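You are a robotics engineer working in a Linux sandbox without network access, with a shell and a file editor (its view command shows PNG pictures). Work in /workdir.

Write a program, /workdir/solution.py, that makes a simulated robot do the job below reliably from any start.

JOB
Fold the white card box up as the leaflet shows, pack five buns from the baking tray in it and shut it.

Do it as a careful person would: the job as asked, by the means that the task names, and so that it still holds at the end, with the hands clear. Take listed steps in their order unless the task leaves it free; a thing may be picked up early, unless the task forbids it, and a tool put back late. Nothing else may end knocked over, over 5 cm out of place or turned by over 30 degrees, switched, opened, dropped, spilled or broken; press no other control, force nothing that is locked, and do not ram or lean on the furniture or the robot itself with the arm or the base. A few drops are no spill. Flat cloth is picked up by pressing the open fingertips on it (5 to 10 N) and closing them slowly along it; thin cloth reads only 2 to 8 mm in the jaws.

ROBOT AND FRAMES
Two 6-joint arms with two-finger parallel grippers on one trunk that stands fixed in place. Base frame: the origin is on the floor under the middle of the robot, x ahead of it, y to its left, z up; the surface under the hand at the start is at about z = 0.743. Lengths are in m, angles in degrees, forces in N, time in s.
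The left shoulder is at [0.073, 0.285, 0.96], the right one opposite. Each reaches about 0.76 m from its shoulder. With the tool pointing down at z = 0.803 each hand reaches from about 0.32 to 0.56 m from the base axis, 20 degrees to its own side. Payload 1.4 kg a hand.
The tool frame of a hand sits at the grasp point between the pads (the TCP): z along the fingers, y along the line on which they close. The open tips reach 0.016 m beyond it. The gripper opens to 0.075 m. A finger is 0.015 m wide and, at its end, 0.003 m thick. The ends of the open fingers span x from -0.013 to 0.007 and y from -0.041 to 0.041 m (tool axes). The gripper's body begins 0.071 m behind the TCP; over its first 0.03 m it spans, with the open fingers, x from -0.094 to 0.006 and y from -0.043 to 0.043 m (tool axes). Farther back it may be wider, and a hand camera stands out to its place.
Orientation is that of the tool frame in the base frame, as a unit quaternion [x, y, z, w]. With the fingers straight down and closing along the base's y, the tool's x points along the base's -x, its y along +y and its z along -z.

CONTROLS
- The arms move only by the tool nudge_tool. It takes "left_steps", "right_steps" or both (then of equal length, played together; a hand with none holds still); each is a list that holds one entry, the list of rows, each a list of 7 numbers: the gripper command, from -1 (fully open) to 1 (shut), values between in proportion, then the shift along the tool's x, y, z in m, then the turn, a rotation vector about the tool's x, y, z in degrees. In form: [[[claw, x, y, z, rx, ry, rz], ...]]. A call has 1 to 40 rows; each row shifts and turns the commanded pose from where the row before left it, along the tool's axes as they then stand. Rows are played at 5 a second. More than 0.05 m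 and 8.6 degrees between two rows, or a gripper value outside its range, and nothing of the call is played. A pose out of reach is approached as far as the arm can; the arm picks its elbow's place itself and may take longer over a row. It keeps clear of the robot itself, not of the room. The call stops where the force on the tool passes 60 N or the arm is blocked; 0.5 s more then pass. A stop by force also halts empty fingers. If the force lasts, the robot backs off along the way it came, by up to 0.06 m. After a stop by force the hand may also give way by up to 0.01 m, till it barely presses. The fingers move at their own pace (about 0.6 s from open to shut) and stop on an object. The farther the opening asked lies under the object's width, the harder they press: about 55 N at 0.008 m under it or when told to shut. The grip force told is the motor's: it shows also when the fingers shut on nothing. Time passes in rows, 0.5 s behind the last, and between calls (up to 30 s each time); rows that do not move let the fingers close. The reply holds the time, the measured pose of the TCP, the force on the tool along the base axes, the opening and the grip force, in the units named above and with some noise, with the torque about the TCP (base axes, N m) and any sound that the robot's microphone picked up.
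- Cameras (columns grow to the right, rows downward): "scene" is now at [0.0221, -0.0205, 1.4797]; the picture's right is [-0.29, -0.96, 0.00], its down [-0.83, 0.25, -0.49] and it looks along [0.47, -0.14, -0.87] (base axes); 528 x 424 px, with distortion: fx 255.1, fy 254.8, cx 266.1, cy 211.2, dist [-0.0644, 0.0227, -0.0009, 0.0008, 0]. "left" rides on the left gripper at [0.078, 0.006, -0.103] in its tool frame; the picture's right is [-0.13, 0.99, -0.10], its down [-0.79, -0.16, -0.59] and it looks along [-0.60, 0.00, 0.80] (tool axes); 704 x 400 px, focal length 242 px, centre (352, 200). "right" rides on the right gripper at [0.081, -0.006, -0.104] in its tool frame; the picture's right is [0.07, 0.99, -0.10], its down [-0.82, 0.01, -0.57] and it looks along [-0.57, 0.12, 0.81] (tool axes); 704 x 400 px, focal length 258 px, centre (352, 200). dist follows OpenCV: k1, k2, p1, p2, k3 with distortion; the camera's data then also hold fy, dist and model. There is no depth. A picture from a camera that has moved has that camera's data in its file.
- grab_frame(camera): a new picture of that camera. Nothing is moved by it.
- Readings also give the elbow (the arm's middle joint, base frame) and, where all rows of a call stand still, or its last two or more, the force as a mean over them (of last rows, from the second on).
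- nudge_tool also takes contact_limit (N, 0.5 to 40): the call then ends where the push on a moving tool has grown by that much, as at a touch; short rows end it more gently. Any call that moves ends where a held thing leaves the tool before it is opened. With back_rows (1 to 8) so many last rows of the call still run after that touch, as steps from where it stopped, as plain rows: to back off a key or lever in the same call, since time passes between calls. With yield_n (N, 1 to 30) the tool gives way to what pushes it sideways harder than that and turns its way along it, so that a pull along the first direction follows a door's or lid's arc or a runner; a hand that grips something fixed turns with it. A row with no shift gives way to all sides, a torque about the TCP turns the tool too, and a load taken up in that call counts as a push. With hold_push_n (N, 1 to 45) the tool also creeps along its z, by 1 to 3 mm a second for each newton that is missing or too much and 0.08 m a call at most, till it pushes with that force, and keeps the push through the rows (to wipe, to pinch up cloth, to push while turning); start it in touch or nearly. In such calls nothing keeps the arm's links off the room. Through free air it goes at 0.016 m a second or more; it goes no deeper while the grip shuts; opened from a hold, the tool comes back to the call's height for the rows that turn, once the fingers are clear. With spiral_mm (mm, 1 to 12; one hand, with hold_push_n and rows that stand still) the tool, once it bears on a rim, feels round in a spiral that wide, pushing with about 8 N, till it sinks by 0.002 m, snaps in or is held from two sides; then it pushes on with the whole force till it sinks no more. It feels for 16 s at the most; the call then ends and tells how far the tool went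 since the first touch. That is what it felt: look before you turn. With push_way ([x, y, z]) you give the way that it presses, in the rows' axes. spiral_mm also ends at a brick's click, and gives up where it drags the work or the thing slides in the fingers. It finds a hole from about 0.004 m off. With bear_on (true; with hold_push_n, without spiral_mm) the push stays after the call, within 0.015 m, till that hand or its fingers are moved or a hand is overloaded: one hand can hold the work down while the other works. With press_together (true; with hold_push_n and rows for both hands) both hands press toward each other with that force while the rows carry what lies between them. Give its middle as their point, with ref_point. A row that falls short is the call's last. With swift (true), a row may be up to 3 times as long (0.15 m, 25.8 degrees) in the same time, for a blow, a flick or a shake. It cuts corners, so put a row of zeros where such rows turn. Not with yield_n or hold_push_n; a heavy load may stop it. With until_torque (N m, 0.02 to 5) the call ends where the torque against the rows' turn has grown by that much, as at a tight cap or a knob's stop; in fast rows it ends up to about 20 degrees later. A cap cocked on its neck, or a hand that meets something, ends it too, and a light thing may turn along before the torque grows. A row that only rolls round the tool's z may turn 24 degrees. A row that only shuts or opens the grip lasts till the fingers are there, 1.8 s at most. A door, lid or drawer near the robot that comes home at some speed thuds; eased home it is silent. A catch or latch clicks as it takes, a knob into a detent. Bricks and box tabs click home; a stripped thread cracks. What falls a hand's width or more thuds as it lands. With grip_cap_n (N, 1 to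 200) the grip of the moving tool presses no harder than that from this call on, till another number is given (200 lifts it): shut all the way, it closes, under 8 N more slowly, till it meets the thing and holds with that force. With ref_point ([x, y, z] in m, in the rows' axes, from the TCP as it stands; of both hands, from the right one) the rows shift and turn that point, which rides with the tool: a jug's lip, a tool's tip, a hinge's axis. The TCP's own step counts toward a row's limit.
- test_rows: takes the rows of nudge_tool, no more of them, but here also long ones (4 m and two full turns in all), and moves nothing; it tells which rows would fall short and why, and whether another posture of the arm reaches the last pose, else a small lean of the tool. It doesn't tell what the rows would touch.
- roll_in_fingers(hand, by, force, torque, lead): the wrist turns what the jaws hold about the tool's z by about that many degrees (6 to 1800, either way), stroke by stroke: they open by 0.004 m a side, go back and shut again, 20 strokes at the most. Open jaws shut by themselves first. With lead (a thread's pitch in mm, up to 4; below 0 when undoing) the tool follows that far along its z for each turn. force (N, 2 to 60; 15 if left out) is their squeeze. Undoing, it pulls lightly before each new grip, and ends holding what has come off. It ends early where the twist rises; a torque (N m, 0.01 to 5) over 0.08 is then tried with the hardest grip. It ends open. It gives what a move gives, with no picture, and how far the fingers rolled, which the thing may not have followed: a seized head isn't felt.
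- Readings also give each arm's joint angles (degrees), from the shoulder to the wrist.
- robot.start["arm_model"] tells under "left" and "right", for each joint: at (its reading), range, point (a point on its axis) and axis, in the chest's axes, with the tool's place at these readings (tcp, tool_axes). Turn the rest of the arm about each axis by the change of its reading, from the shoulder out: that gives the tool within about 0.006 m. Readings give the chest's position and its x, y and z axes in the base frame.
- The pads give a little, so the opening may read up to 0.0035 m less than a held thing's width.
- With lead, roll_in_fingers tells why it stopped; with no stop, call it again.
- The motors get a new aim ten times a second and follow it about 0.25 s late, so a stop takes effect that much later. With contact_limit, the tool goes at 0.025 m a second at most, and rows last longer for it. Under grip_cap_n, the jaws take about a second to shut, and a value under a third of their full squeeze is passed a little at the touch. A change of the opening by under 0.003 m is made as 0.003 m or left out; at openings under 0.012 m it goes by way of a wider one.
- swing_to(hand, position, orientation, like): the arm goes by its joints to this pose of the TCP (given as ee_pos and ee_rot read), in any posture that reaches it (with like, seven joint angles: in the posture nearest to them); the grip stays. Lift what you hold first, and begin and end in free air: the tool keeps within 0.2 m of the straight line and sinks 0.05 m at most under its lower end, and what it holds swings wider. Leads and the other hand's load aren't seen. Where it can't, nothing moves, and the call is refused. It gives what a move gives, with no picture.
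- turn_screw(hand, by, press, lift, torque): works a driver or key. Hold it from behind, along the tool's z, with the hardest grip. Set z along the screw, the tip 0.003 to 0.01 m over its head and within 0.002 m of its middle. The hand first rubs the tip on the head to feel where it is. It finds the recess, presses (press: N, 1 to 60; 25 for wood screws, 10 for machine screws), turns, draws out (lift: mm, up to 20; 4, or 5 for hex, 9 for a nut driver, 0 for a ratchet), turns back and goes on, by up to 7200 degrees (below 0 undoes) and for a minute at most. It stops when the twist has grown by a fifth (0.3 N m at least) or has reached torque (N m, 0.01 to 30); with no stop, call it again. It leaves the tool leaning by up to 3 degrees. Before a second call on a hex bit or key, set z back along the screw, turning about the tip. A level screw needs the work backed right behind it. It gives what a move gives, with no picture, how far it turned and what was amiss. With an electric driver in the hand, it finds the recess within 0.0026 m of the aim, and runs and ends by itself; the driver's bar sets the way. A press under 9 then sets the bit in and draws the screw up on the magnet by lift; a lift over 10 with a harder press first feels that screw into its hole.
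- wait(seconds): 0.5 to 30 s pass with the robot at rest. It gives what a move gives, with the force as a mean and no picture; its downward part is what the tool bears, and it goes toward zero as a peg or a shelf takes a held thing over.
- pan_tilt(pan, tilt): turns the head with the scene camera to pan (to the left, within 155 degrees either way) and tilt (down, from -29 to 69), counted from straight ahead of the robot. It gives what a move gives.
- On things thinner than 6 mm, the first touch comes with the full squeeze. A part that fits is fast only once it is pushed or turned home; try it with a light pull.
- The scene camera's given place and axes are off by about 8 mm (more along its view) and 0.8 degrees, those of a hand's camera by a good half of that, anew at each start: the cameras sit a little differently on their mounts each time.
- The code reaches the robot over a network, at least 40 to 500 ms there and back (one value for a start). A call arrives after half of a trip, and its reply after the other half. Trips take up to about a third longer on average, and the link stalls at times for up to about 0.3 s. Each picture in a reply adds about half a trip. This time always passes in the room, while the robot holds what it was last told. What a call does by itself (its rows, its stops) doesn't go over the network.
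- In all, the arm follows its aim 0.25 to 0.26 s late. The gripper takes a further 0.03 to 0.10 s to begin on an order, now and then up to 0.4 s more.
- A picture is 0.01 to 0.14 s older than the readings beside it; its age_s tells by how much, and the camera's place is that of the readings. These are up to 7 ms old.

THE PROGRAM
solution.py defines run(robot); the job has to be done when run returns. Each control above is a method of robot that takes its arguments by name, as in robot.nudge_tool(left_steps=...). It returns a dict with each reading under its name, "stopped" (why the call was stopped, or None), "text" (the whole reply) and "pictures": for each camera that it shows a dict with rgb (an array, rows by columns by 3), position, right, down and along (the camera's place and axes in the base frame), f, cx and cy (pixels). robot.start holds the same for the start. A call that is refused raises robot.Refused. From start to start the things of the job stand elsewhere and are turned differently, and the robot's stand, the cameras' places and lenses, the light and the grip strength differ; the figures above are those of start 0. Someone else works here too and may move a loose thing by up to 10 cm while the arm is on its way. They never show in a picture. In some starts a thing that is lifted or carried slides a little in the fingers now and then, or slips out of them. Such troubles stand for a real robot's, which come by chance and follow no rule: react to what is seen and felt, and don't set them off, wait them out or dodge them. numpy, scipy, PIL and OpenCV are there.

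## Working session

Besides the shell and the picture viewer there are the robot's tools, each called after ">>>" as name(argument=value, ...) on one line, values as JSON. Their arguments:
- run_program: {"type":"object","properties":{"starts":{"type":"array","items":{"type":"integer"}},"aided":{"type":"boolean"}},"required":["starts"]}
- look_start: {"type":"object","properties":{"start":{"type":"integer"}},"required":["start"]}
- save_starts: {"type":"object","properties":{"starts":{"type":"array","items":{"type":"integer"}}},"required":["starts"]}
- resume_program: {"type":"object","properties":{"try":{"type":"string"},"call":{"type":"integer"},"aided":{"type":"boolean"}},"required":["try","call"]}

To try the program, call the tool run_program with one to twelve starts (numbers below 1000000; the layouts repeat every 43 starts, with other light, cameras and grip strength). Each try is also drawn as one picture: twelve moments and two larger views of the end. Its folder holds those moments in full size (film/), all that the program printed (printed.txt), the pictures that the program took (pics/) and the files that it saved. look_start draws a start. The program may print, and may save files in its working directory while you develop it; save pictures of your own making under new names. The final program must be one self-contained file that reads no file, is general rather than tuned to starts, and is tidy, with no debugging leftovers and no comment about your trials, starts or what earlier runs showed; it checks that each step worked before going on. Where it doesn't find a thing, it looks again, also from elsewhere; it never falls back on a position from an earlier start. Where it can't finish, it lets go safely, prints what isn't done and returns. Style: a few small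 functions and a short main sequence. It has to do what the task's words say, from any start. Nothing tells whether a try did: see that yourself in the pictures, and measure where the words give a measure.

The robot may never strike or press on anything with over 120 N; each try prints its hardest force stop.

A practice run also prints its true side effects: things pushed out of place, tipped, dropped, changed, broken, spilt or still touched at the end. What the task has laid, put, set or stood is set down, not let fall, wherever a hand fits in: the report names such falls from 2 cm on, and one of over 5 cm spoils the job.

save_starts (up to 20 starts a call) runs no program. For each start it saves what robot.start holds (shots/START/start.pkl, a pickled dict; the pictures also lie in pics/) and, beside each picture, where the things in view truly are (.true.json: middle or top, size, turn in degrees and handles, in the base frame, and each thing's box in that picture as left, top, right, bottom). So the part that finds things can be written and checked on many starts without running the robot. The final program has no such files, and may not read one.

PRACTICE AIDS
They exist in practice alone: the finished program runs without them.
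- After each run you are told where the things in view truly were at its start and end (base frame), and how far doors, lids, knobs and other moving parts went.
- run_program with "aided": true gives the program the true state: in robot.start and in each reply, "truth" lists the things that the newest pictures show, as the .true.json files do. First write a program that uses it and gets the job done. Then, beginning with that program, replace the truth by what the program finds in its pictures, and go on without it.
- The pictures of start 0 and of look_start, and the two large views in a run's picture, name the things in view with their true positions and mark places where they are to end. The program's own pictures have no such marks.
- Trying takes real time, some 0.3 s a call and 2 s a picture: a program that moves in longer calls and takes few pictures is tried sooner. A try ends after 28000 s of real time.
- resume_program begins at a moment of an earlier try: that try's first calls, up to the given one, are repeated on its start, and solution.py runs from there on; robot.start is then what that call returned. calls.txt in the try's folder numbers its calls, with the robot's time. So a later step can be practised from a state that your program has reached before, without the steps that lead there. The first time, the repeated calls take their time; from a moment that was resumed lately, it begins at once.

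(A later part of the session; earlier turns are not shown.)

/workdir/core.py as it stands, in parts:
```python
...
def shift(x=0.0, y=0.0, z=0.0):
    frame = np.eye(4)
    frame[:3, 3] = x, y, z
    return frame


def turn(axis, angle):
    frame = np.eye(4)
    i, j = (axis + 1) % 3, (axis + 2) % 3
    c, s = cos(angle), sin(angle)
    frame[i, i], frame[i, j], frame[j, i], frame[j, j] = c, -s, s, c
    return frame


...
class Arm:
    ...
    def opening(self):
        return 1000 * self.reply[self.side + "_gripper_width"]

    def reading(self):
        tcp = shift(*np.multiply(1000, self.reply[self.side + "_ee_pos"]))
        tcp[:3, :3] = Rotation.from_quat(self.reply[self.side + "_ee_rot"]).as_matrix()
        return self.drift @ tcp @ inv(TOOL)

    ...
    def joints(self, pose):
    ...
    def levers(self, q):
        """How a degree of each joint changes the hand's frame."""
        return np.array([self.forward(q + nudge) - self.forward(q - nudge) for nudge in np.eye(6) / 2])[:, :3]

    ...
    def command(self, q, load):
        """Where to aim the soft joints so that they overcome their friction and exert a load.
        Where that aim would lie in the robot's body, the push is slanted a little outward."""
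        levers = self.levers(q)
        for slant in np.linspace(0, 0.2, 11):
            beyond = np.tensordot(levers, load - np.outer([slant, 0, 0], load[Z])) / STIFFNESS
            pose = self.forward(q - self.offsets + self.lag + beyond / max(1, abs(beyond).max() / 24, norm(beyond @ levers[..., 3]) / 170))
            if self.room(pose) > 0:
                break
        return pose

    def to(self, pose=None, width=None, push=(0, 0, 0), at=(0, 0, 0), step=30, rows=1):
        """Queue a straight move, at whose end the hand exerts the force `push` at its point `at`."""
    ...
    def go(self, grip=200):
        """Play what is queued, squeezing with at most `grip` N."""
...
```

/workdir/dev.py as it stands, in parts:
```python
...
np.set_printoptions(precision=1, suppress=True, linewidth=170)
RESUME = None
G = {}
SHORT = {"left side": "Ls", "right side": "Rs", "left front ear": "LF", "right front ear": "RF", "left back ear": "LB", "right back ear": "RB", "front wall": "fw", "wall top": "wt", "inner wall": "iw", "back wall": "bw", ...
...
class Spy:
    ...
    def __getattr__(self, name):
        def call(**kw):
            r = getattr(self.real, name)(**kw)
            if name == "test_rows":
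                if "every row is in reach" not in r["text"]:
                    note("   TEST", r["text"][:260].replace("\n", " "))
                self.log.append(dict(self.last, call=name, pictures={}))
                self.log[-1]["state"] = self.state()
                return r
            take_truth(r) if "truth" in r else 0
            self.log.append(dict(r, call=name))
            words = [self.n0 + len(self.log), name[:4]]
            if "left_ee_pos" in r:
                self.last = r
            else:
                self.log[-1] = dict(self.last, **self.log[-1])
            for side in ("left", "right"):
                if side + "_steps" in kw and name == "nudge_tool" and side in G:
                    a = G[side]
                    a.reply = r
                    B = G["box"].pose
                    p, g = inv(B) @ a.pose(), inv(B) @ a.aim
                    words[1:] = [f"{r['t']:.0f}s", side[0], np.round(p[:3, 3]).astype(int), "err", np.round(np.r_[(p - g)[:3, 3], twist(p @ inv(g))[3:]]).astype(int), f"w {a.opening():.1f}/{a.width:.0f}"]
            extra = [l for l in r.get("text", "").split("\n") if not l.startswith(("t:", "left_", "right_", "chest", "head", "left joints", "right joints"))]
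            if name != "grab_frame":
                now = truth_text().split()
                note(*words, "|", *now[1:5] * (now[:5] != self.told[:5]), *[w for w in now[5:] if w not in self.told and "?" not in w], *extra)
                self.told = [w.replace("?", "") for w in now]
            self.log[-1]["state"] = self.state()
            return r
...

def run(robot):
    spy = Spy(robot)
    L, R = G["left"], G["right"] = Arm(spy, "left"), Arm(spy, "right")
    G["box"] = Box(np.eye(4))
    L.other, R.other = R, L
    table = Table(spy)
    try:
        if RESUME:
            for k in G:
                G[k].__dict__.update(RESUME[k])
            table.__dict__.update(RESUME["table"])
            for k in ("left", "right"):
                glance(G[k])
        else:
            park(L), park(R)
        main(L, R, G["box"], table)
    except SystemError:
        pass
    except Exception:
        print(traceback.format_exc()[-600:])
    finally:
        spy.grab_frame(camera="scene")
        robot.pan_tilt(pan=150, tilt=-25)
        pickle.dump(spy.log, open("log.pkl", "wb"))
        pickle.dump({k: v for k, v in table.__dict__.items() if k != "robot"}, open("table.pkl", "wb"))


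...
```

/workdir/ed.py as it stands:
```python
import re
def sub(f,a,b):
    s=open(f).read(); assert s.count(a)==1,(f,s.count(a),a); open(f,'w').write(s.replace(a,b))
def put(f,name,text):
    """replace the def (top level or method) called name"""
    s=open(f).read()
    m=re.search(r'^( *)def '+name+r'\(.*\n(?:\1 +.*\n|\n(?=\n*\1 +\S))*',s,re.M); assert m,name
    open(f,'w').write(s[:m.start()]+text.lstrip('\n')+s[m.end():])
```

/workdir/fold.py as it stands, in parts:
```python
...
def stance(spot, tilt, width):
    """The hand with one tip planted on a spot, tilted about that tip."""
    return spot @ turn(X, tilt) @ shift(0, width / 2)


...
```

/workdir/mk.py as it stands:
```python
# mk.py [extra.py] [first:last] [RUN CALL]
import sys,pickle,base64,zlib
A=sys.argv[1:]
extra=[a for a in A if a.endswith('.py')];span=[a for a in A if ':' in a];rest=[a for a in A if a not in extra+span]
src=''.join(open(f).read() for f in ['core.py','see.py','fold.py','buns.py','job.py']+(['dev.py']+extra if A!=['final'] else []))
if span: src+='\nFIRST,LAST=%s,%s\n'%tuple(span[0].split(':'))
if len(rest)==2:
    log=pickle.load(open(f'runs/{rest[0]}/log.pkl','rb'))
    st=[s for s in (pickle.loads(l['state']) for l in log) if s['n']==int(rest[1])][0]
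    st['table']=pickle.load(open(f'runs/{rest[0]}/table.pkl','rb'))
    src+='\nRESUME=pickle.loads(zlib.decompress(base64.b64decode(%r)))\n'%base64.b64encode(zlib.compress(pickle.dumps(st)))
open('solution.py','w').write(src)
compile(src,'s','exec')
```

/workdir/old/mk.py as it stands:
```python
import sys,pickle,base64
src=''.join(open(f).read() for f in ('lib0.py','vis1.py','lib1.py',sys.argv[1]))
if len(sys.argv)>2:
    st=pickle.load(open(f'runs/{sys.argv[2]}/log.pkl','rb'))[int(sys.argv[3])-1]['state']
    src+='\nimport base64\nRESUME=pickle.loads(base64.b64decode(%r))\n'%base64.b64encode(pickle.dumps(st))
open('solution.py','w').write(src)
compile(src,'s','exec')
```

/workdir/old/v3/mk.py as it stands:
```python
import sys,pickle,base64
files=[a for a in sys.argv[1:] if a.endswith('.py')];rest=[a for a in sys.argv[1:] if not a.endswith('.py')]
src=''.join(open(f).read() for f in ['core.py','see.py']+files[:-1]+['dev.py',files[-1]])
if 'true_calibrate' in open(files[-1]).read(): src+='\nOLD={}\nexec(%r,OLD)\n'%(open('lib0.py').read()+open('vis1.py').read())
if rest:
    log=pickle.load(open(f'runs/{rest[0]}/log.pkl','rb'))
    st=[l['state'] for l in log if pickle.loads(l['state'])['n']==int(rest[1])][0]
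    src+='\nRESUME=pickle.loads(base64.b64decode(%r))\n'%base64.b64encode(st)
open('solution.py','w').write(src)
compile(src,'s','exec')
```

```bash
cd /workdir; for s in 7 0 8 10 20 28; do grep "^## 5" runs/075_start$s/notes.txt; done; for s in 7 0; do awk '/^## 5/{f=1} /^!!/{f=0} f' runs/075_start$s/notes.txt | cut -c1-150 | sed -n '6,34p'; done
```

```text
## 5 crease_the_front call 506 box 401 237 733 0 Ls81 Rs79 LF82 RF80 LB86 RB87 fw20 wt6 iw77
## 5 crease_the_front call 555 box 405 224 745 -3 Ls81 Rs78 LF82 RF82 LB87 RB87 fw23 iw79
## 5 crease_the_front call 513 box 407 225 743 -1 Ls81 Rs80 LF82 RF82 LB87 RB87 fw26 iw78
## 5 crease_the_front call 535 box 399 272 739 -1 Ls74 Rs78 LF82 RF79 LB87 RB87 fw26 wt?8 iw69
## 5 crease_the_front call 524 box 416 284 732 0 Ls78 Rs80 LF82 RF82 LB88 RB88 fw24 wt?5 iw76
## 5 crease_the_front call 502 box 430 221 745 -7 Ls82 Rs80 LF82 RF82 LB87 RB87 fw25 iw78
515 620s l [ 1 12 -1] err [ 1  2 -3  1  0  0] w 0.0/0 |
517 629s r [  71 -171  111] err [ 37 -25  47   0   3  -8] w 75.0/75 |
519 630s r [  34 -149   65] err [-1 -3  1  0  0  0] w 75.0/75 |
522 633s r [  35 -145   64] err [1 1 0 0 0 0] w 75.0/75 |
    approach 0.23 pose err [ -0.  -11.3   0.2   0.1] Rs 76/79 fw 27/20 wt 0/6 off [-0.   0.1  0.1  0.2 -0.3  0.2]
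525 635s r [  57 -112   26] err [2 3 2 0 0 0] w 75.0/75 |
527 636s r [  55 -108   26] err [ 0  0 -2  0  0  0] w 75.0/75 |
529 637s r [  55 -105   34] err [ 0 -3 -4 -1  0  0] w 75.0/75 | fw23
531 639s r [  55 -102   40] err [ 0 -8 -8 -2  0 -1] w 75.0/75 | fw28
533 640s r [ 55 -97  46] err [  0 -12  -8  -3   0  -1] w 75.0/75 | fw36
535 641s r [ 56 -85  55] err [ 1 -6 -2 -2  0 -1] w 75.0/75 | fw53
537 642s r [ 58 -83  58] err [ 3 -7 -6 -2  0 -1] w 75.0/75 | RF81 fw57
539 644s r [ 55 -65  65] err [0 2 1 0 0 0] w 75.0/75 | Ls79 Rs77 RF88 fw86
541 645s r [ 55 -64  66] err [0 3 2 0 0 0] w 75.0/75 | RF90 fw88 wt5
543 646s r [ 55 -74  63] err [0 5 4 1 0 0] w 59.6/58 | RF88 fw83 iw75
545 647s r [ 55 -77  60] err [ 0  7  7  1 -1  0] w 44.9/45 | fw85
547 648s r [ 55 -77  56] err [0 7 9 1 0 0] w 38.9/39 | wt6 iw80
549 650s r [ 56 -76  59] err [ 1  8 15  2 -1  0] w 33.8/34 | RF92 fw88 iw83
551 651s r [ 53 -71  56] err [-2 15 14  3  0  0] w 31.5/32 | Rs78 RF96 fw92 iw86
553 652s r [ 51 -71  53] err [-4 14 13  3  0  0] w 31.5/32 | Rs79 fw91 iw89
555 654s r [ 51 -72  48] err [-4 14 13  3  1  0] w 31.5/32 | Ls80 Rs80 RF95 iw94
557 655s r [ 49 -76  32] err [-6 10  2  2  2  0] w 30.6/32 | Ls83 Rs83 RF91 wt14 iw110
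559 657s r [ 47 -76  22] err [-8 10 -3  2  2  0] w 31.5/32 | Ls84 Rs84 wt23 iw111
561 658s r [ 48 -76  17] err [-7 12 -3  2  2  0] w 28.8/28 | Ls85 Rs85 RF90 fw90 wt31 iw115
563 660s r [ 51 -80  16] err [-4  8  6  1  2  1] w 22.8/22 | Ls87 Rs87 fw89 wt43
565 662s r [ 52 -80  22] err [-3 11 12  2  3  0] w 15.4/15 | 391 201 733 -19 Ls88 Rs88 fw90 wt47 iw121 stopped in row 4 (right hand): the held thing l
567 663s r [ 51 -87   9] err [-4  4 -1  2  2 -1] w 15.2/15 | wt56 iw113
569 664s r [ 50 -89   6] err [-5  5 -4  2  2 -1] w 12.2/0 | wt70 iw104
571 666s r [ 50 -88   6] err [-5  5 -4  2  1 -1] w 12.2/0 |
564 801s l [-2 12 -2] err [-2  2 -4  1  0  0] w 0.0/0 | 387 197 744 -21
566 810s r [  68 -168  109] err [ 33 -20  48   0   3  -8] w 74.9/75 |
568 812s r [  32 -148   61] err [-2 -1  0  0  0  0] w 74.9/75 |
    approach 0.66 pose err [4.8 2.7 1.9 0. ] off [-0.   0.   0.   0.1  0.1  0.1]
571 814s r [  57 -114   23] err [2 2 3 0 0 0] w 74.9/75 | fw22 wt2 iw83
573 816s r [  55 -111   21] err [ 0 -2 -4 -1  0  0] w 74.9/75 | fw23 iw87
575 817s r [  55 -106   33] err [ 0 -2 -4 -1  0  0] w 74.9/75 | fw27 iw84
577 819s r [  55 -103   39] err [ 0 -7 -8 -2  0  0] w 74.9/75 | fw34 iw79
579 820s r [ 56 -94  49] err [ 1 -7 -5 -2  0 -1] w 74.9/75 | fw48
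581 822s r [ 56 -85  52] err [ 1 -6 -5 -2  0 -1] w 74.9/75 | fw58
583 824s r [ 57 -86  54] err [  2 -11 -10  -3   0  -1] w 74.9/75 |
585 825s r [ 56 -72  61] err [ 1 -5 -3 -1  0  0] w 74.9/75 | Ls79 Rs77 RF88 fw85
587 827s r [ 56 -69  62] err [ 1 -1 -2 -1  0  0] w 74.9/75 | RF92 fw90 iw78
589 829s r [ 56 -74  65] err [ 1  6  6  1 -1  0] w 57.8/58 | RF101 fw93
591 830s r [ 57 -77  63] err [ 2  7  9  1 -1  0] w 45.5/45 | RF102
593 832s r [ 57 -77  57] err [ 2  7 10  2 -1  0] w 39.6/39 | RF95 fw92
595 834s r [ 55 -77  58] err [ 0  7 14  2 -1  0] w 33.7/34 | Ls78 RF97 wt2 iw82
597 835s r [ 54 -77  55] err [-1  9 13  2  0  0] w 33.7/32 | Rs78 RF98 wt4 iw85
599 837s r [ 53 -77  50] err [-2  9 10  2  0  0] w 33.7/32 | Ls79 Rs79 wt5 iw88
601 839s r [ 51 -77  46] err [-4  9 11  2  0  0] w 33.7/32 | Ls80 Rs80 RF97 iw92
603 841s r [ 50 -79  39] err [-5  6  9  2  1  0] w 33.7/32 | Ls82 Rs81 RF96 fw91 wt6 iw98
605 843s r [ 45 -83   7] err [-10   3 -18   0   3   0] w 30.0/32 | Ls85 Rs85 RF90 fw90 wt30 iw118
607 845s r [ 38 -83  -4] err [-17   5 -24   1   8   0] w 28.7/28 | Ls87 Rs87 wt33 iw121
609 848s r [ 49 -85  21] err [-6  2 11  0  3  0] w 22.1/22 | 387 198 744 -22 wt32 iw124 stopped in row 5 (right hand): the held thing left the tool; t
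611 850s r [ 47 -94   8] err [-8 -3 -2  0  2  0] w 15.2/15 | 387 199 745 -21 wt45 iw122
613 852s r [ 47 -96   5] err [-8 -3 -5  0  2 -1] w 9.6/0 | 386 200 745 -21 Ls88 Rs88 wt67 iw113
615 854s r [ 47 -96   5] err [-8 -3 -5  0  2 -1] w 9.6/0 | wt68 iw112
617 856s r [ 47 -96   5] err [-8 -3 -5  0  2 -1] w 9.6/0 | wt69 iw111
619 858s r [ 47 -96   5] err [-8 -3 -5  0  2 -1] w 9.9/0 |
```

```bash
cd /workdir && awk '/^## 5/{f=1} /^## 6/{f=0} f' runs/073_start0/notes.txt | cut -c1-150 | sed -n '8,36p'; grep -l "click" runs/0[3-7]*/notes.txt; grep -n "def roll_front" -A22 runs/073_start0/solution.py | tail -18
```

```text
1245 1696s r [  37 -142   70] err [2 3 2 0 0 0] w 74.2/75 |
    approach 0.08 pose err [4.5 4.8 2.2 1.6] RF 94/80 LB 90/87 fw 27/24 wt 0/64 iw 82/19 off [0. 0. 0. 0. 0. 0.]
1248 1700s r [  57 -109   31] err [2 4 4 0 0 0] w 74.2/75 |
1250 1701s r [  55 -107   30] err [ 0  0 -1 -1  0  0] w 74.2/75 |
1252 1703s r [  55 -104   35] err [ 0 -4 -6 -2  0  0] w 74.6/75 | fw29
1254 1705s r [ 56 -99  44] err [ 1 -7 -5 -3  0  0] w 74.6/75 | fw40
1256 1706s r [ 57 -92  50] err [ 2 -7 -5 -3  0  0] w 74.6/75 | fw51
1258 1708s r [ 56 -86  53] err [ 1 -8 -4 -2  0  0] w 74.6/75 | Rs78 RF81 fw59
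1260 1709s r [ 56 -78  53] err [ 1 -8 -6 -3  0  0] w 74.6/75 | Ls80 RF83 fw67
1262 1711s r [ 56 -75  55] err [ 1 -4 -4 -2  0  0] w 74.9/75 | RF89 fw74 wt62
1264 1713s r [ 56 -78  54] err [ 1 -1 -2 -1  0  0] w 61.7/60 | RF93 fw79 wt58 iw22
1266 1715s r [ 56 -88  48] err [ 1 -6 -3 -2  0  0] w 56.1/46 | Ls81 Rs81 RF84 fw63 wt60 iw41
1268 1717s r [ 56 -84  47] err [1 0 0 0 0 0] w 55.4/39 | Ls82 Rs82 RF92 fw68 wt59 iw44
1270 1719s r [ 56 -74  42] err [ 1 11 -2  2  0  0] w 54.8/34 | Ls87 Rs87 RF109 fw82 wt58 iw48
1272 1721s r [ 53 -83  34] err [-2  3 -8  0  1  0] w 50.2/32 | Ls89 Rs89 RF89 fw77 wt34 iw90
1274 1723s r [ 52 -83  32] err [-3  2 -8  0  2  0] w 49.5/32 | wt28 iw96
1276 1726s r [ 45 -81   5] err [-10   5 -30   1   5   0] w 31.4/32 | 400 203 745 -27 Ls87 Rs87 fw88 wt63 iw90 stopped in row 4 (right hand): the held 
1278 1728s r [ 37 -83  -4] err [-18   2 -34   1   7   0] w 31.0/32 | 398 203 744 -27 wt65
1280 1730s r [ 36 -84  -6] err [-19   2 -31   1   7   0] w 31.0/32 | iw89
1282 1732s r [ 37 -83  -4] err [-18   5 -24   1   7   0] w 29.4/28 | wt66 iw90
1284 1734s r [ 42 -86   6] err [-13   2  -4   2   8  -1] w 21.5/22 | 397 205 745 -27 Ls89 Rs89 RF90 fw89 wt82 iw84 stopped in row 4 (right hand): the 
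1286 1736s r [ 39 -92  -5] err [-16  -1 -15   0   7   0] w 19.1/15 | 397 205 746 -27 tilt 1 Ls88 Rs88 wt80 iw88
1288 1738s r [ 38 -93  -6] err [-17   0 -16   0   7   0] w 18.5/10 | wt79 iw89
1290 1740s r [ 37 -94  -7] err [-18   0 -17   0   7   0] w 18.2/10 | wt78 iw90
1292 1742s r [ 37 -94  -7] err [-18   0 -17   0   7   0] w 17.5/0 | iw91
1294 1744s r [ 37 -94  -7] err [-18   0 -17   0   7   0] w 17.2/0 | wt77 iw92
1296 1747s r [ 51 -94  63] err [-4 -1 -7 -1  0  0] w 24.4/25 | 396 205 745 -27 Ls89 Rs89 fw90 wt81 iw98 heard: click, click
1298 1756s r [ 183 -683  214] err [26 19  0 -2  1 14] w 74.9/75 |
1300 1758s r [ 155 -701  217] err [-2  1  3 -1  0  0] w 74.9/75 |
runs/051_start7/notes.txt
runs/073_start0/notes.txt
runs/073_start7/notes.txt
runs/075_start0/notes.txt
runs/075_start10/notes.txt
runs/075_start20/notes.txt
runs/075_start28/notes.txt
runs/075_start7/notes.txt
runs/075_start8/notes.txt
776-    sweep = [(-57 * cos(a) + 20 * cos(max(a, 55)) - 2, 57 * sin(a) - 20 * sin(max(a, 55)), 35, OPEN) for a in np.linspace(box.angles["front wall"], 86, 6)]
777-    sweep += [(-5, 37, 35, OPEN), (-5, 38, 35, 60), (-5, 38, 35, 46), (-5, 38, 26, 39), (-5, 42, 8, 34)]
778-    approach(arm, box, hand(*sweep[0]) @ shift(0, 10, 55), 110)
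779-    arm.to(hand(*sweep[0]) @ shift(0, 8)).go()
780-    for step in sweep:
781-        arm.to(hand(*step), step[3], arm.needed_push(20), rows=3).go(40)
782-    for z, width, press in (42, 32, 6), (40, 32, 12), (35, 32, 18), (30, 32, 24), (25, 32, 28), (20, 28, 24):
783-        arm.to(hand(-5, z, 0, width), width, (0, 2, -press), rows=4).go(40)
784-    for width, press in (22, 20), (15, 30), (10, 35), (10, 45), (0, 45), (0, 45):
785-        arm.to(hand(-2, 10, 0, max(width, 10), 27), width, (0, 0, -press), (94, 0, 87), rows=4).go(30)
786-    arm.to().to(width=25, rows=3).to(shift(z=60) @ arm.aim).go()
787-
788-
789-def lid_at(box, angle):
790-    """The lid's frame when the back wall and the lid are folded by `angle` together."""
791-    return box.crease("back wall") @ turn(X, min(angle, 90)) @ shift(0, depth("back wall")) @ turn(X, max(0, angle - 90))
792-
793-
```

```bash
cd /workdir && for s in 7 0 8 10 20 28; do echo "== $s"; awk '/^## 5/{f=1} /^!!/{f=0} f' runs/075_start$s/notes.txt | grep -A7 "/15 " | grep " r \[" | cut -c1-170 | sed 's/stopped in.*/STOP/' | head -7; grep click runs/075_start$s/notes.txt | grep -v FAILED | cut -c1-150; done; grep -B12 -A1 click runs/051_start7/notes.txt | cut -c1-170 | head -30
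```

```text
== 7
565 662s r [ 52 -80  22] err [-3 11 12  2  3  0] w 15.4/15 | 391 201 733 -19 Ls88 Rs88 fw90 wt47 iw121 STOP
567 663s r [ 51 -87   9] err [-4  4 -1  2  2 -1] w 15.2/15 | wt56 iw113
569 664s r [ 50 -89   6] err [-5  5 -4  2  2 -1] w 12.2/0 | wt70 iw104
571 666s r [ 50 -88   6] err [-5  5 -4  2  1 -1] w 12.2/0 |
573 668s r [ 50 -88   6] err [-5  5 -4  2  2 -1] w 12.2/0 |
575 669s r [ 50 -89   6] err [-5  5 -4  2  2 -1] w 12.2/0 | fw89 wt71 iw103
577 673s r [ 53 -98  60] err [ -2  -5 -10  -2   0   0] w 25.8/25 | 386 189 733 -20 tilt 1 Ls86 Rs86 RF88 fw76 wt39 iw76
== 0
611 850s r [ 47 -94   8] err [-8 -3 -2  0  2  0] w 15.2/15 | 387 199 745 -21 wt45 iw122
613 852s r [ 47 -96   5] err [-8 -3 -5  0  2 -1] w 9.6/0 | 386 200 745 -21 Ls88 Rs88 wt67 iw113
615 854s r [ 47 -96   5] err [-8 -3 -5  0  2 -1] w 9.6/0 | wt68 iw112
617 856s r [ 47 -96   5] err [-8 -3 -5  0  2 -1] w 9.6/0 | wt69 iw111
619 858s r [ 47 -96   5] err [-8 -3 -5  0  2 -1] w 9.9/0 |
621 862s r [ 51 -98  60] err [ -4  -4 -10  -2   0   0] w 24.8/25 | 384 195 745 -22 Ls84 Rs84 RF85 fw60 wt37 iw76
623 871s r [ 127 -698  213] err [ 7  4 -1 -1  0  5] w 74.6/75 | 384 195 744 -22 Ls83 Rs83 RF82 fw53 iw75
== 8
571 767s r [ 56 -83  26] err [ 1  8 16  2 -1 -1] w 15.3/15 | 388 204 743 -19 Ls88 Rs88 wt63 iw105 STOP
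573 769s r [ 53 -88  12] err [-2  3  2  2 -1 -1] w 14.9/15 | 388 204 743 -18 wt76 iw93
575 771s r [ 53 -90   9] err [-2  4 -1  2 -1 -1] w 14.3/0 | 388 205 743 -18 wt77
577 773s r [ 53 -90  10] err [-2  4  0  2 -1 -1] w 14.5/0 |
579 775s r [ 53 -90   9] err [-2  4 -1  1 -1 -1] w 14.3/0 |
581 777s r [ 53 -90   9] err [-2  4 -1  1 -1 -1] w 14.5/0 |
583 781s r [ 53 -99  57] err [ -2  -6 -13  -2   0   0] w 25.8/25 | 381 198 743 -19 Ls86 Rs86 RF87 RB86 fw68 wt40 iw74
== 10
591 721s r [ 55 -92  20] err [ 0 -1 10 -2 -3  1] w 17.4/15 | Ls86 Rs86 RF90 wt35 iw121
593 723s r [ 55 -93  19] err [ 0  1  9 -1 -3  1] w 16.8/0 | Ls87 Rs87 wt36 iw122
595 724s r [ 55 -93  19] err [ 0  1  9 -1 -3  1] w 16.8/0 |
597 726s r [ 55 -93  19] err [ 0  1  9 -1 -3  1] w 16.2/0 | iw123
599 728s r [ 55 -93  20] err [ 0  1 10 -1 -3  1] w 15.8/0 |
601 731s r [ 56 -93  70] err [1 1 0 0 0 0] w 24.8/25 | Ls75 Rs79 RF83 fw61 wt19 iw78
603 740s r [  94 -711  212] err [ 38  25 -11  -2   1  20] w 75.0/75 | Ls74 RF82 fw52 iw73
== 20
580 892s r [ 45 -89   8] err [-10   2  -2   0   8   0] w 15.1/15 | 334 244 732 -19 Ls88 Rs88 wt52 iw120 STOP
582 894s r [ 48 -97   0] err [ -7  -3 -10  -1   5  -1] w 9.3/0 | wt70 iw110
584 896s r [ 48 -97   0] err [ -7  -3 -10  -1   5  -1] w 9.3/0 |
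586 899s r [ 48 -97   0] err [ -7  -3 -10  -1   5  -1] w 9.3/0 | wt71
588 901s r [ 48 -97   0] err [ -7  -3 -10  -1   5   0] w 9.3/0 | iw109
590 905s r [ 53 -99  52] err [ -2  -5 -18  -2   0   0] w 25.5/25 | 331 232 733 -20 tilt 1 Ls86 Rs86 RF89 LB87 RB87 fw87 wt44 iw87
592 914s r [ 209 -696  225] err [36 26  1 -4  0 19] w 75.0/75 | 332 234 732 -20 Ls82 Rs82 RF82 fw53 iw73
== 28
558 843s r [ 80 -85  47] err [25  6 37  1 -8 -1] w 15.4/15 | 482 158 745 -19 Ls86 Rs86 fw89 wt37 iw113 STOP
560 846s r [ 75 -93  31] err [20  0 21  0 -8 -1] w 13.1/0 | 482 157 745 -20 Ls87 Rs87 LF90 wt46
562 849s r [ 75 -93  31] err [20  0 21  0 -8 -2] w 12.8/0 | wt48 iw112
564 851s r [ 75 -94  30] err [20  0 20  1 -7 -2] w 9.3/0 | Ls88 Rs88 fw90 wt59 iw117
566 853s r [ 75 -94  30] err [20  0 20  1 -7 -2] w 9.6/0 | wt63 iw114
568 857s r [  60 -101   62] err [ 5 -8 -8 -2 -1  0] w 25.0/25 | 461 140 755 -20 tilt 6 Ls87 Rs87 RF89 fw86 wt40 iw97 bw4
570 866s r [  26 -684  214] err [26 13 -2 -2  0 14] w 74.9/75 | 462 143 745 -20 Ls82 Rs81 LF82 RF83 fw53 iw77
388 621s r [ 57 -81  52] err [2 2 1 1 0 0] w 46.7/46 | RF91
390 622s r [ 55 -82  51] err [0 2 4 1 0 0] w 38.9/39 | RF90 wt2 iw88
392 623s r [ 55 -82  54] err [ 0  3 10  1 -1  0] w 34.0/34 | Rs79 RF91 wt3 iw92
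394 625s r [ 53 -83  50] err [-2  3  8  0  0  0] w 31.7/32 | Rs80 wt4 iw98
397 626s r [ 52 -83  46] err [-3  2  6  1  0  0] w 31.5/32 | RF90 fw90 wt5 iw103
400 628s r [ 51 -84  39] err [-4  2  4  1  0  0] w 30.6/32 | Rs82 RF91 fw91 wt11 iw107
403 630s r [ 49 -85  31] err [-6  1  1  1  1  0] w 30.8/32 | Ls83 Rs83 wt17 iw110
406 631s r [ 48 -85  19] err [-7  0 -6  0  2  0] w 32.2/32 | Ls84 Rs84 wt25 iw113
409 632s r [ 49 -85  12] err [-6  2 -8  1  2  0] w 29.0/28 | Ls86 Rs86 RF90 fw90 wt34 iw116
412 635s r [ 53 -89  20] err [-2 -2 10  0  3  0] w 22.3/22 | 400 203 733 -24 Ls87 Rs87 wt37 iw122 stopped in row 4 (right hand): the held thing left the tool; the command
415 637s r [ 52 -92  20] err [-3 -1 10  0  3 -1] w 13.6/15 | 399 205 733 -24 Ls88 Rs88 wt49 stopped in row 5 (right hand): the held thing left the tool; the commanded pos
417 639s r [ 49 -96   7] err [-6 -5 -3 -2  2  0] w 13.1/15 | wt53 iw120
420 641s r [ 51 -98   6] err [-4 -4 -4  0  1 -1] w 10.3/10 | 399 206 733 -24 Ls89 Rs89 wt82 iw98 heard: click, click
423 642s r [ 51 -98   5] err [-4 -5 -5  0  0 -2] w 10.3/10 | wt89 iw92
```

```bash
cd /workdir && python3 - <<'E'
from ed import *
sub('mk.py','''if len(rest)==2:
    log=pickle.load(open(f'runs/{rest[0]}/log.pkl','rb'))
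    st=[s for s in (pickle.loads(l['state']) for l in log) if s['n']==int(rest[1])][0]
    st['table']=pickle.load(open(f'runs/{rest[0]}/table.pkl','rb'))
    src+='\\nRESUME=pickle.loads(zlib.decompress(base64.b64decode(%r)))\\n'%base64.b64encode(zlib.compress(pickle.dumps(st)))''','''sts=[]
for r,c in zip(rest[::2],rest[1::2]):
    log=pickle.load(open(f'runs/{r}/log.pkl','rb'))
    st=[s for s in (pickle.loads(l['state']) for l in log) if s['n']==int(c)][0]
    st['table']=pickle.load(open(f'runs/{r}/table.pkl','rb'));sts.append(st)
if sts: src+='\\nRESUMES=pickle.loads(zlib.decompress(base64.b64decode(%r)))\\n'%base64.b64encode(zlib.compress(pickle.dumps(sts)))''')
sub('dev.py','RESUME = None\n','RESUME, RESUMES = None, []\n')
sub('dev.py','''def run(robot):
    spy = Spy(robot)''','''def run(robot):
    global RESUME
    if RESUMES:
        RESUME = min(RESUMES, key=lambda s: abs(s["start"]["t"] - robot.start["t"]))
    spy = Spy(robot)''')
sub('dev.py','''f"w {a.opening():.1f}/{a.width:.0f}"]''','''f"w {a.opening():.1f}/{a.width:.0f}"] + ([f"F{np.round(r[side + '_force']).astype(int)} g{r[side + '_grasp_force']:.0f}"] if norm(r[side + "_force"]) > 6 else [])''')
sub('core.py',', norm(beyond @ levers[..., 3]) / 170))','))')
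E
cat > x1.py <<'E'


def main(L, arm, box, table):
    def hand(y, z, tilt, width, lean=22):
        return stance(box.pose @ shift(55, y - 96.5, z), tilt, width) @ turn(Y, -lean) @ turn(Z, 180)
    arm.sent = arm.reading() if arm.reply["stopped"] else arm.command(arm.joints(arm.aim), arm.load)
    for width, press, side, tilt, grip in (0, 20, 0, 0, 20), (10, 30, 0, 0, 20), (10, 41, 0, 0, 20), (14, 41, 5, 0, 20), (10, 41, 5, 0, 20), (14, 41, 5, -5, 20), (10, 41, 5, -5, 20), (10, 48, 5, -5, 20), (10, 55, 5, -5, 20), (14, 55, 5, -5, 20), (10, 55, 5, -5, 20), (0, 20, 5, 0, 30):
        arm.to(hand(-2, 12, tilt, max(width, 10), 27), width, (0, side, -press), (94, 0, 87), rows=5).go(grip)
E
python3 mk.py x1.py 075_start7 567 075_start0 611; grep -n "def stance" -A3 fold.py
```

```text
17:def stance(spot, tilt, width):
18-    """The hand with one tip planted on a spot, tilted about that tip."""
19-    return spot @ turn(X, tilt) @ shift(0, width / 2)
20-
```

>>> resume_program(try="075_start7", call=567, aided=true)

```text
start 7: the program ran to its end; ended at 682 s after 23 calls; force stops 0; side effects: bun box front is still touched; bun box inner is still touched; bun box roll is still touched; picture: runs/076_start7/film.png
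truly, at the start (base frame, m): white card box middle [0.414, 0.245, 0.733], turned -1.0 degrees; bun middle [0.472, -0.262, 0.748], turned 77.0 degrees; white card box inside top [0.414, 0.246, 0.734], turned -1.0 degrees; bun middle [0.467, -0.172, 0.748], turned -101.0 degrees; bun middle [0.406, -0.224, 0.748], turned 42.0 degrees; bun middle [0.528, -0.089, 0.748], turned -33.0 degrees; bun middle [0.431, -0.041, 0.748], turned 81.0 degrees; white card box front wall middle [0.412, 0.123, 0.733], turned to -0.0 degrees (shut 90.0, open 0.0); white card box left front ear middle [0.296, 0.124, 0.733], turned to -0.0 degrees (shut 90.0, open 0.0); white card box wall top middle [0.412, 0.096, 0.733], turned to -0.0 degrees (shut 90.0, open 0.0); baking tray middle [0.461, -0.153, 0.736], turned -12.0 degrees; white card box inner wall middle [0.412, 0.068, 0.733], turned to 0.0 degrees (shut 90.0, open 0.0); white card box left side middle [0.297, 0.246, 0.733], turned to 0.0 degrees (shut 90.0, open 0.0); white card box right front ear middle [0.528, 0.121, 0.733], turned to -0.0 degrees (shut 90.0, open 0.0); white card box right side middle [0.53, 0.243, 0.733], turned to 0.0 degrees (shut 90.0, open 0.0); white card box back wall middle [0.415, 0.366, 0.733], turned to -0.0 degrees (shut 90.0, open 0.0)
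truly, at the end (base frame, m): white card box middle [0.391, 0.203, 0.733], turned -18.0 degrees; white card box inside top [0.392, 0.204, 0.734], turned -18.0 degrees; bun middle [0.528, -0.089, 0.748], turned -33.0 degrees; bun middle [0.431, -0.041, 0.748], turned 81.0 degrees; white card box right front ear middle [0.422, 0.094, 0.758], turned to 90.1 degrees (shut 90.0, open 0.0); white card box inner wall middle [0.363, 0.117, 0.76], turned to 114.6 degrees (shut 90.0, open 0.0); white card box front wall middle [0.361, 0.111, 0.757], turned to 90.5 degrees (shut 90.0, open 0.0); white card box wall top middle [0.362, 0.114, 0.783], turned to 65.1 degrees (shut 90.0, open 0.0); white card box right side middle [0.479, 0.174, 0.757], turned to 88.2 degrees (shut 90.0, open 0.0); white card box left side middle [0.304, 0.232, 0.757], turned to 88.2 degrees (shut 90.0, open 0.0); white card box right back ear middle [0.483, 0.272, 0.758], turned to 86.7 degrees (shut 90.0, open 0.0); white card box left back ear middle [0.36, 0.313, 0.758], turned to 86.2 degrees (shut 90.0, open 0.0); white card box back wall middle [0.429, 0.318, 0.733], turned to -0.0 degrees (shut 90.0, open 0.0); white card box left front ear middle [0.302, 0.134, 0.758], turned to 90.1 degrees (shut 90.0, open 0.0); white card box lid middle [0.466, 0.428, 0.733], turned to 0.0 degrees (shut 90.0, open 0.0); white card box right lid wing middle [0.568, 0.397, 0.733], turned to 0.0 degrees (shut 90.0, open 0.0)
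truly, parts that move: white card box front wall turns from 90 (shut) to 0 (open) degrees: -0 at the start, -3.4 to 91.5 on the way, 90.5 at the end; white card box left front ear turns from 90 (shut) to 0 (open) degrees: -0 at the start, -13.2 to 141.2 on the way, 90.1 at the end; white card box wall top turns from 90 (shut) to 0 (open) degrees: -0 at the start, -0 to 71.6 on the way, 65.1 at the end; white card box inner wall turns from 90 (shut) to 0 (open) degrees: 0 at the start, 0 to 133.7 on the way, 114.6 at the end; white card box left side turns from 90 (shut) to 0 (open) degrees: 0 at the start, 0 to 140.9 on the way, 88.2 at the end; white card box right front ear turns from 90 (shut) to 0 (open) degrees: -0 at the start, -2.1 to 140.5 on the way, 90.1 at the end; white card box right side turns from 90 (shut) to 0 (open) degrees: 0 at the start, 0 to 135.2 on the way, 88.2 at the end; white card box back wall turns from 90 (shut) to 0 (open) degrees: -0 at the start, -0.3 to 0.7 on the way, -0 at the end
, line 1234, in run
    main(L, R, G["box"], table)
    ~~~~^^^^^^^^^^^^^^^^^^^^^^^
  File "solution.py", line 1293, in main
    arm.to(hand(-2, 12, tilt, max(width, 10), 27), width, (0, side, -press), (94, 0, 87), rows=5).go(grip)
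    ~~~~~~~~~~~~~~~~~~~~~~~~~~~~~~~~~~~~~~~~~~~~~~~~~~~~~~~~~~~~~~~~~~~~~~~~~~~~~~~~~~~~~~~~~~~~~~~~^^^^^^
  File "solution.py", line 276, in go
    self.fail("was stopped on its way")
    ~~~~~~~~~^^^^^^^^^^^^^^^^^^^^^^^^^^
  File "solution.py", line 154, in fail
    raise Failed(f"the {self.side} arm {why}")
<run_path>.Failed: the right arm was stopped on its way
```

>>> resume_program(try="075_start0", call=611, aided=true)

```text
start 0: the program ran to its end; ended at 884 s after 31 calls; force stops 0; side effects: bun box is still touched; bun box front is still touched; bun box inner is still touched; bun box roll is still touched; picture: runs/077_start0/film.png
truly, at the start (base frame, m): white card box middle [0.449, 0.038, 0.744], turned -4.0 degrees; bun middle [0.418, -0.237, 0.759], turned -158.0 degrees; white card box inside top [0.449, 0.04, 0.746], turned -4.0 degrees; bun middle [0.327, -0.416, 0.759], turned 102.0 degrees; bun middle [0.479, -0.296, 0.759], turned 156.0 degrees; bun middle [0.349, -0.343, 0.759], turned -112.0 degrees; bun middle [0.258, -0.351, 0.759], turned -38.0 degrees; baking tray middle [0.371, -0.322, 0.748], turned 125.0 degrees; white card box left side middle [0.333, 0.045, 0.744], turned to 0.0 degrees (shut 90.0, open 0.0); white card box left front ear middle [0.326, -0.077, 0.744], turned to -0.0 degrees (shut 90.0, open 0.0); white card box left back ear middle [0.341, 0.166, 0.744], turned to 0.0 degrees (shut 90.0, open 0.0); white card box front wall middle [0.442, -0.083, 0.744], turned to -0.0 degrees (shut 90.0, open 0.0); white card box wall top middle [0.44, -0.111, 0.744], turned to -0.0 degrees (shut 90.0, open 0.0); white card box inner wall middle [0.438, -0.138, 0.744], turned to 0.0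 degrees (shut 90.0, open 0.0); white card box back wall middle [0.457, 0.159, 0.744], turned to -0.0 degrees (shut 90.0, open 0.0); white card box right side middle [0.565, 0.031, 0.744], turned to 0.0 degrees (shut 90.0, open 0.0)
truly, at the end (base frame, m): white card box middle [0.385, 0.205, 0.745], turned -20.0 degrees; white card box inside top [0.386, 0.207, 0.747], turned -20.0 degrees; white card box right front ear middle [0.411, 0.095, 0.77], turned to 89.6 degrees (shut 90.0, open 0.0); white card box inner wall middle [0.353, 0.12, 0.77], turned to 93.9 degrees (shut 90.0, open 0.0); white card box front wall middle [0.351, 0.114, 0.769], turned to 89.5 degrees (shut 90.0, open 0.0); white card box wall top middle [0.352, 0.117, 0.794], turned to 86.6 degrees (shut 90.0, open 0.0); white card box right side middle [0.471, 0.173, 0.77], turned to 89.1 degrees (shut 90.0, open 0.0); white card box right back ear middle [0.478, 0.271, 0.771], turned to 86.8 degrees (shut 90.0, open 0.0); white card box left back ear middle [0.358, 0.316, 0.771], turned to 87.1 degrees (shut 90.0, open 0.0); white card box back wall middle [0.427, 0.319, 0.746], turned to -0.9 degrees (shut 90.0, open 0.0); white card box left front ear middle [0.294, 0.139, 0.77], turned to 89.6 degrees (shut 90.0, open 0.0); white card box lid middle [0.468, 0.427, 0.745], turned to -0.0 degrees (shut 90.0, open 0.0); white card box right lid wing middle [0.569, 0.393, 0.745], turned to 0.1 degrees (shut 90.0, open 0.0); card box leaflet middle [0.822, 0.008, 0.876], turned -115.0 degrees
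truly, parts that move: white card box left side turns from 90 (shut) to 0 (open) degrees: 0 at the start, 0 to 137.7 on the way, 89.1 at the end; white card box left front ear turns from 90 (shut) to 0 (open) degrees: -0 at the start, -6.8 to 140.9 on the way, 89.6 at the end; white card box left back ear turns from 90 (shut) to 0 (open) degrees: 0 at the start, -6.8 to 151.6 on the way, 87.1 at the end; white card box front wall turns from 90 (shut) to 0 (open) degrees: -0 at the start, -1.9 to 92.8 on the way, 89.5 at the end; white card box wall top turns from 90 (shut) to 0 (open) degrees: -0 at the start, -0.1 to 86.6 on the way, 86.6 at the end; white card box inner wall turns from 90 (shut) to 0 (open) degrees: 0 at the start, 0 to 138.8 on the way, 93.9 at the end; white card box back wall turns from 90 (shut) to 0 (open) degrees: -0 at the start, -0.9 to 0.4 on the way, -0.9 at the end; white card box right side turns from 90 (shut) to 0 (open) degrees: 0 at the start, 0 to 134.5 on the way, 89.1 at the end
```

```bash
cd /workdir; for r in $(ls runs | tail -2); do echo $r; cut -c1-150 runs/$r/notes.txt; done
```

```text
076_start7
568 pan_ | 391 201 733 -19 Ls88 Rs88 RF90 LB86 RB87 fw90 wt60 iw109
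572 666s r [ 53 -87  16] err [-2  7  4  2  1 -1] w 9.2/0 F[ 1  2 23] g19 | wt72 iw108
574 667s r [ 51 -89   9] err [-4  5 -3  2  1  0] w 10.3/10 F[-1 -2 30] g3 | wt70
576 669s r [ 50 -89   7] err [-5  4 -5  2  1  0] w 10.3/10 F[ 1  1 42] g2 |
578 671s r [ 48 -85   8] err [-7  6 -4  2  1  0] w 14.5/14 F[-1 -4 42] g2 | wt69 iw109
580 672s r [ 48 -87   8] err [-7  7 -4  2  1  0] w 10.8/10 F[-1 -3 42] g1 | 391 201 733 -18
582 674s r [ 48 -87   8] err [-7  5 -3  2  1  0] w 14.5/14 F[-3 -6 42] g4 | 391 202 733 -18
584 676s r [ 49 -86   9] err [-6  7 -3  1  1  0] w 11.5/10 F[ 0 -1 42] g5 | 391 201 733 -19
586 677s r [ 48 -87   7] err [-7  7 -4  2  1  1] w 10.6/10 F[ 1  0 47] g18 |
588 680s r [ 52 -83  25] err [-3 11 13  3  1  0] w 9.2/10 F[-4 -7  4] g12 | 391 201 734 -19 tilt 1 wt68 iw112 stops so far: 1 stopped in row 5 (right 
077_start0
612 pan_ | 387 199 745 -21 Ls88 Rs88 RF90 LB87 RB87 fw90 wt47 iw121
616 854s r [ 48 -92  15] err [-7  2  3  1  2  0] w 8.9/0 F[ 1  0 24] g31 | 386 200 745 -21 wt61 iw118
618 857s r [ 48 -94   8] err [-7  0 -4  0  1  0] w 11.9/10 F[-2 -3 32] g17 | 386 201 745 -20 wt70 iw105
620 859s r [ 47 -94   5] err [-8 -1 -7  0  2  0] w 11.6/10 F[-1  2 43] g16 |
622 861s r [ 45 -91   6] err [-10   0  -6   0   1   0] w 14.9/14 F[-3 -6 43] g2 | 386 201 744 -20
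624 863s r [ 45 -92   7] err [-10   2  -5   0   1   0] w 11.6/10 F[-1 -4 41] g14 | 386 201 745 -20 RF91 wt69 iw106
626 866s r [ 46 -92   7] err [-9  0 -5  0  1  0] w 15.2/14 F[-4 -9 43] g4 | 386 201 744 -20 fw91
628 868s r [ 46 -92   7] err [-9  2 -4  0  1  1] w 12.2/10 F[ 0 -2 42] g15 | fw90 iw107
630 870s r [ 46 -92   5] err [-9  2 -6  0  1  1] w 11.9/10 F[ 0  2 48] g14 |
632 872s r [ 45 -93   3] err [-10   1  -8   0   1   0] w 11.9/10 F[-2 -5 55] g14 |
634 874s r [ 47 -88  21] err [-8  4 10  0  1  1] w 14.5/14 F[-2 -5  5] g2 | 384 200 744 -21 RF90 wt60 iw112
636 877s r [ 48 -86  25] err [-7  8 13  1  1  1] w 9.2/10 | 385 204 745 -21 wt62 iw118 stopped in row 2 (right hand): the held thing left the tool; th
638 879s r [ 43 -91   3] err [-12   3  -8   1   1   0] w 10.2/10 F[ 1  4 52] g8 | 385 205 744 -21 Ls89 Rs89 wt86 iw94 heard: click, click
640 881s r [ 47 -86  17] err [-8  8  5  2  1  0] w 9.6/0 F[ 1  1 22] g28 | 385 205 745 -20 tilt 1 wt87
```

```bash
cd /workdir && grep stopped runs/076_start7/notes.txt | cut -c120-400; cat > x1.py <<'E'


def main(L, arm, box, table):
    def hand(y, z, tilt, width, lean=22):
        return stance(box.pose @ shift(55, y - 96.5, z), tilt, width) @ turn(Y, -lean) @ turn(Z, 180)
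    arm.sent = arm.reading() if arm.reply["stopped"] else arm.command(arm.joints(arm.aim), arm.load)
    for gap in 12, 13, 10, 14:
        for width, press, grip in (0, 12, 30), (gap, 25, 50), (gap, 42, 50), (0, 42, 50), (0, 48, 50):
            if not arm.clicked:
                arm.to(hand(-2, 12, 0, 10, 27), width, (0, 0, -press), (94, 0, 87), rows=5).go(grip)
    arm.to().to(width=36, rows=3).to(shift(z=60) @ arm.aim).go(8)
E
python3 mk.py x1.py 075_start7 567 075_start0 611
```

```text
far: 1 stopped in row 5 (right hand): the arm was blocked; the commanded pose is now the measured one
```

>>> resume_program(try="075_start7", call=567, aided=true)

```text
start 7: the program ran to its end; ended at 682 s after 21 calls; force stops 0; side effects: the hand isn't clear of bun box; picture: runs/078_start7/film.png
truly, at the start (base frame, m): white card box middle [0.414, 0.245, 0.733], turned -1.0 degrees; bun middle [0.472, -0.262, 0.748], turned 77.0 degrees; white card box inside top [0.414, 0.246, 0.734], turned -1.0 degrees; bun middle [0.467, -0.172, 0.748], turned -101.0 degrees; bun middle [0.406, -0.224, 0.748], turned 42.0 degrees; bun middle [0.528, -0.089, 0.748], turned -33.0 degrees; bun middle [0.431, -0.041, 0.748], turned 81.0 degrees; white card box front wall middle [0.412, 0.123, 0.733], turned to -0.0 degrees (shut 90.0, open 0.0); white card box left front ear middle [0.296, 0.124, 0.733], turned to -0.0 degrees (shut 90.0, open 0.0); white card box wall top middle [0.412, 0.096, 0.733], turned to -0.0 degrees (shut 90.0, open 0.0); baking tray middle [0.461, -0.153, 0.736], turned -12.0 degrees; white card box inner wall middle [0.412, 0.068, 0.733], turned to 0.0 degrees (shut 90.0, open 0.0); white card box left side middle [0.297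, 0.246, 0.733], turned to 0.0 degrees (shut 90.0, open 0.0); white card box right front ear middle [0.528, 0.121, 0.733], turned to -0.0 degrees (shut 90.0, open 0.0); white card box right side middle [0.53, 0.243, 0.733], turned to 0.0 degrees (shut 90.0, open 0.0); white card box back wall middle [0.415, 0.366, 0.733], turned to -0.0 degrees (shut 90.0, open 0.0)
truly, at the end (base frame, m): white card box middle [0.388, 0.196, 0.733], turned -19.0 degrees; white card box inside top [0.389, 0.197, 0.734], turned -19.0 degrees; bun middle [0.528, -0.089, 0.748], turned -33.0 degrees; bun middle [0.431, -0.041, 0.748], turned 81.0 degrees; white card box right front ear middle [0.417, 0.087, 0.758], turned to 89.6 degrees (shut 90.0, open 0.0); white card box wall top middle [0.358, 0.107, 0.782], turned to 80.4 degrees (shut 90.0, open 0.0); white card box inner wall middle [0.359, 0.111, 0.759], turned to 98.6 degrees (shut 90.0, open 0.0); white card box front wall middle [0.357, 0.104, 0.757], turned to 89.5 degrees (shut 90.0, open 0.0); white card box right side middle [0.475, 0.166, 0.757], turned to 88.9 degrees (shut 90.0, open 0.0); white card box right back ear middle [0.48, 0.264, 0.758], turned to 86.6 degrees (shut 90.0, open 0.0); white card box left back ear middle [0.358, 0.306, 0.758], turned to 86.1 degrees (shut 90.0, open 0.0); white card box back wall middle [0.427, 0.31, 0.733], turned to -0.0 degrees (shut 90.0, open 0.0); white card box left side middle [0.301, 0.225, 0.757], turned to 88.9 degrees (shut 90.0, open 0.0); white card box left front ear middle [0.299, 0.128, 0.758], turned to 89.6 degrees (shut 90.0, open 0.0); white card box lid middle [0.465, 0.42, 0.733], turned to 0.0 degrees (shut 90.0, open 0.0); white card box right lid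 wing middle [0.567, 0.389, 0.733], turned to 0.0 degrees (shut 90.0, open 0.0)
truly, parts that move: white card box front wall turns from 90 (shut) to 0 (open) degrees: -0 at the start, -0 to 90.4 on the way, 89.5 at the end; white card box left front ear turns from 90 (shut) to 0 (open) degrees: -0 at the start, -0 to 89.6 on the way, 89.6 at the end; white card box wall top turns from 90 (shut) to 0 (open) degrees: -0 at the start, -0 to 80.7 on the way, 80.4 at the end; white card box inner wall turns from 90 (shut) to 0 (open) degrees: 0 at the start, 0 to 113.3 on the way, 98.6 at the end; white card box left side turns from 90 (shut) to 0 (open) degrees: 0 at the start, 0 to 88.9 on the way, 88.9 at the end; white card box right front ear turns from 90 (shut) to 0 (open) degrees: -0 at the start, -0 to 90 on the way, 89.6 at the end; white card box right side turns from 90 (shut) to 0 (open) degrees: 0 at the start, 0 to 88.9 on the way, 88.9 at the end; white card box back wall turns from 90 (shut) to 0 (open) degrees: -0 at the start, -0.6 to -0 on the way, -0 at the end
```

>>> resume_program(try="075_start0", call=611, aided=true)

```text
start 0: the program ran to its end; ended at 895 s after 41 calls; force stops 0; side effects: bun box is still touched; picture: runs/079_start0/film.png
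truly, at the start (base frame, m): white card box middle [0.449, 0.038, 0.744], turned -4.0 degrees; bun middle [0.418, -0.237, 0.759], turned -158.0 degrees; white card box inside top [0.449, 0.04, 0.746], turned -4.0 degrees; bun middle [0.327, -0.416, 0.759], turned 102.0 degrees; bun middle [0.479, -0.296, 0.759], turned 156.0 degrees; bun middle [0.349, -0.343, 0.759], turned -112.0 degrees; bun middle [0.258, -0.351, 0.759], turned -38.0 degrees; baking tray middle [0.371, -0.322, 0.748], turned 125.0 degrees; white card box left side middle [0.333, 0.045, 0.744], turned to 0.0 degrees (shut 90.0, open 0.0); white card box left front ear middle [0.326, -0.077, 0.744], turned to -0.0 degrees (shut 90.0, open 0.0); white card box left back ear middle [0.341, 0.166, 0.744], turned to 0.0 degrees (shut 90.0, open 0.0); white card box front wall middle [0.442, -0.083, 0.744], turned to -0.0 degrees (shut 90.0, open 0.0); white card box wall top middle [0.44, -0.111, 0.744], turned to -0.0 degrees (shut 90.0, open 0.0); white card box inner wall middle [0.438, -0.138, 0.744], turned to 0.0 degrees (shut 90.0, open 0.0); white card box back wall middle [0.457, 0.159, 0.744], turned to -0.0 degrees (shut 90.0, open 0.0); white card box right side middle [0.565, 0.031, 0.744], turned to 0.0 degrees (shut 90.0, open 0.0)
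truly, at the end (base frame, m): white card box middle [0.386, 0.202, 0.744], turned -19.0 degrees; bun middle [0.418, -0.237, 0.759], turned -158.0 degrees; white card box inside top [0.386, 0.204, 0.746], turned -19.0 degrees; white card box wall top middle [0.355, 0.114, 0.794], turned to 80.2 degrees (shut 90.0, open 0.0); white card box inner wall middle [0.356, 0.117, 0.771], turned to 98.9 degrees (shut 90.0, open 0.0); white card box front wall middle [0.353, 0.111, 0.769], turned to 89.5 degrees (shut 90.0, open 0.0); white card box right side middle [0.472, 0.171, 0.769], turned to 88.8 degrees (shut 90.0, open 0.0); white card box right back ear middle [0.478, 0.27, 0.77], turned to 86.8 degrees (shut 90.0, open 0.0); white card box left side middle [0.299, 0.233, 0.769], turned to 88.9 degrees (shut 90.0, open 0.0); white card box back wall middle [0.426, 0.316, 0.744], turned to -0.0 degrees (shut 90.0, open 0.0); white card box left back ear middle [0.356, 0.313, 0.77], turned to 87.2 degrees (shut 90.0, open 0.0); white card box left front ear middle [0.295, 0.135, 0.77], turned to 89.6 degrees (shut 90.0, open 0.0); white card box lid middle [0.464, 0.426, 0.744], turned to 0.0 degrees (shut 90.0, open 0.0); white card box right lid wing middle [0.566, 0.394, 0.745], turned to 0.1 degrees (shut 90.0, open 0.0); baking tray middle [0.371, -0.322, 0.748], turned 125.0 degrees; card box leaflet middle [0.822, 0.008, 0.876], turned -115.0 degrees
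truly, parts that move: white card box left side turns from 90 (shut) to 0 (open) degrees: 0 at the start, 0 to 88.9 on the way, 88.9 at the end; white card box left front ear turns from 90 (shut) to 0 (open) degrees: -0 at the start, -0 to 89.6 on the way, 89.6 at the end; white card box left back ear turns from 90 (shut) to 0 (open) degrees: 0 at the start, 0 to 87.2 on the way, 87.2 at the end; white card box front wall turns from 90 (shut) to 0 (open) degrees: -0 at the start, -0 to 90.4 on the way, 89.5 at the end; white card box wall top turns from 90 (shut) to 0 (open) degrees: -0 at the start, -0 to 80.5 on the way, 80.2 at the end; white card box inner wall turns from 90 (shut) to 0 (open) degrees: 0 at the start, 0 to 122.1 on the way, 98.9 at the end; white card box back wall turns from 90 (shut) to 0 (open) degrees: -0 at the start, -0.4 to -0 on the way, -0 at the end; white card box right side turns from 90 (shut) to 0 (open) degrees: 0 at the start, 0 to 88.8 on the way, 88.8 at the end
```

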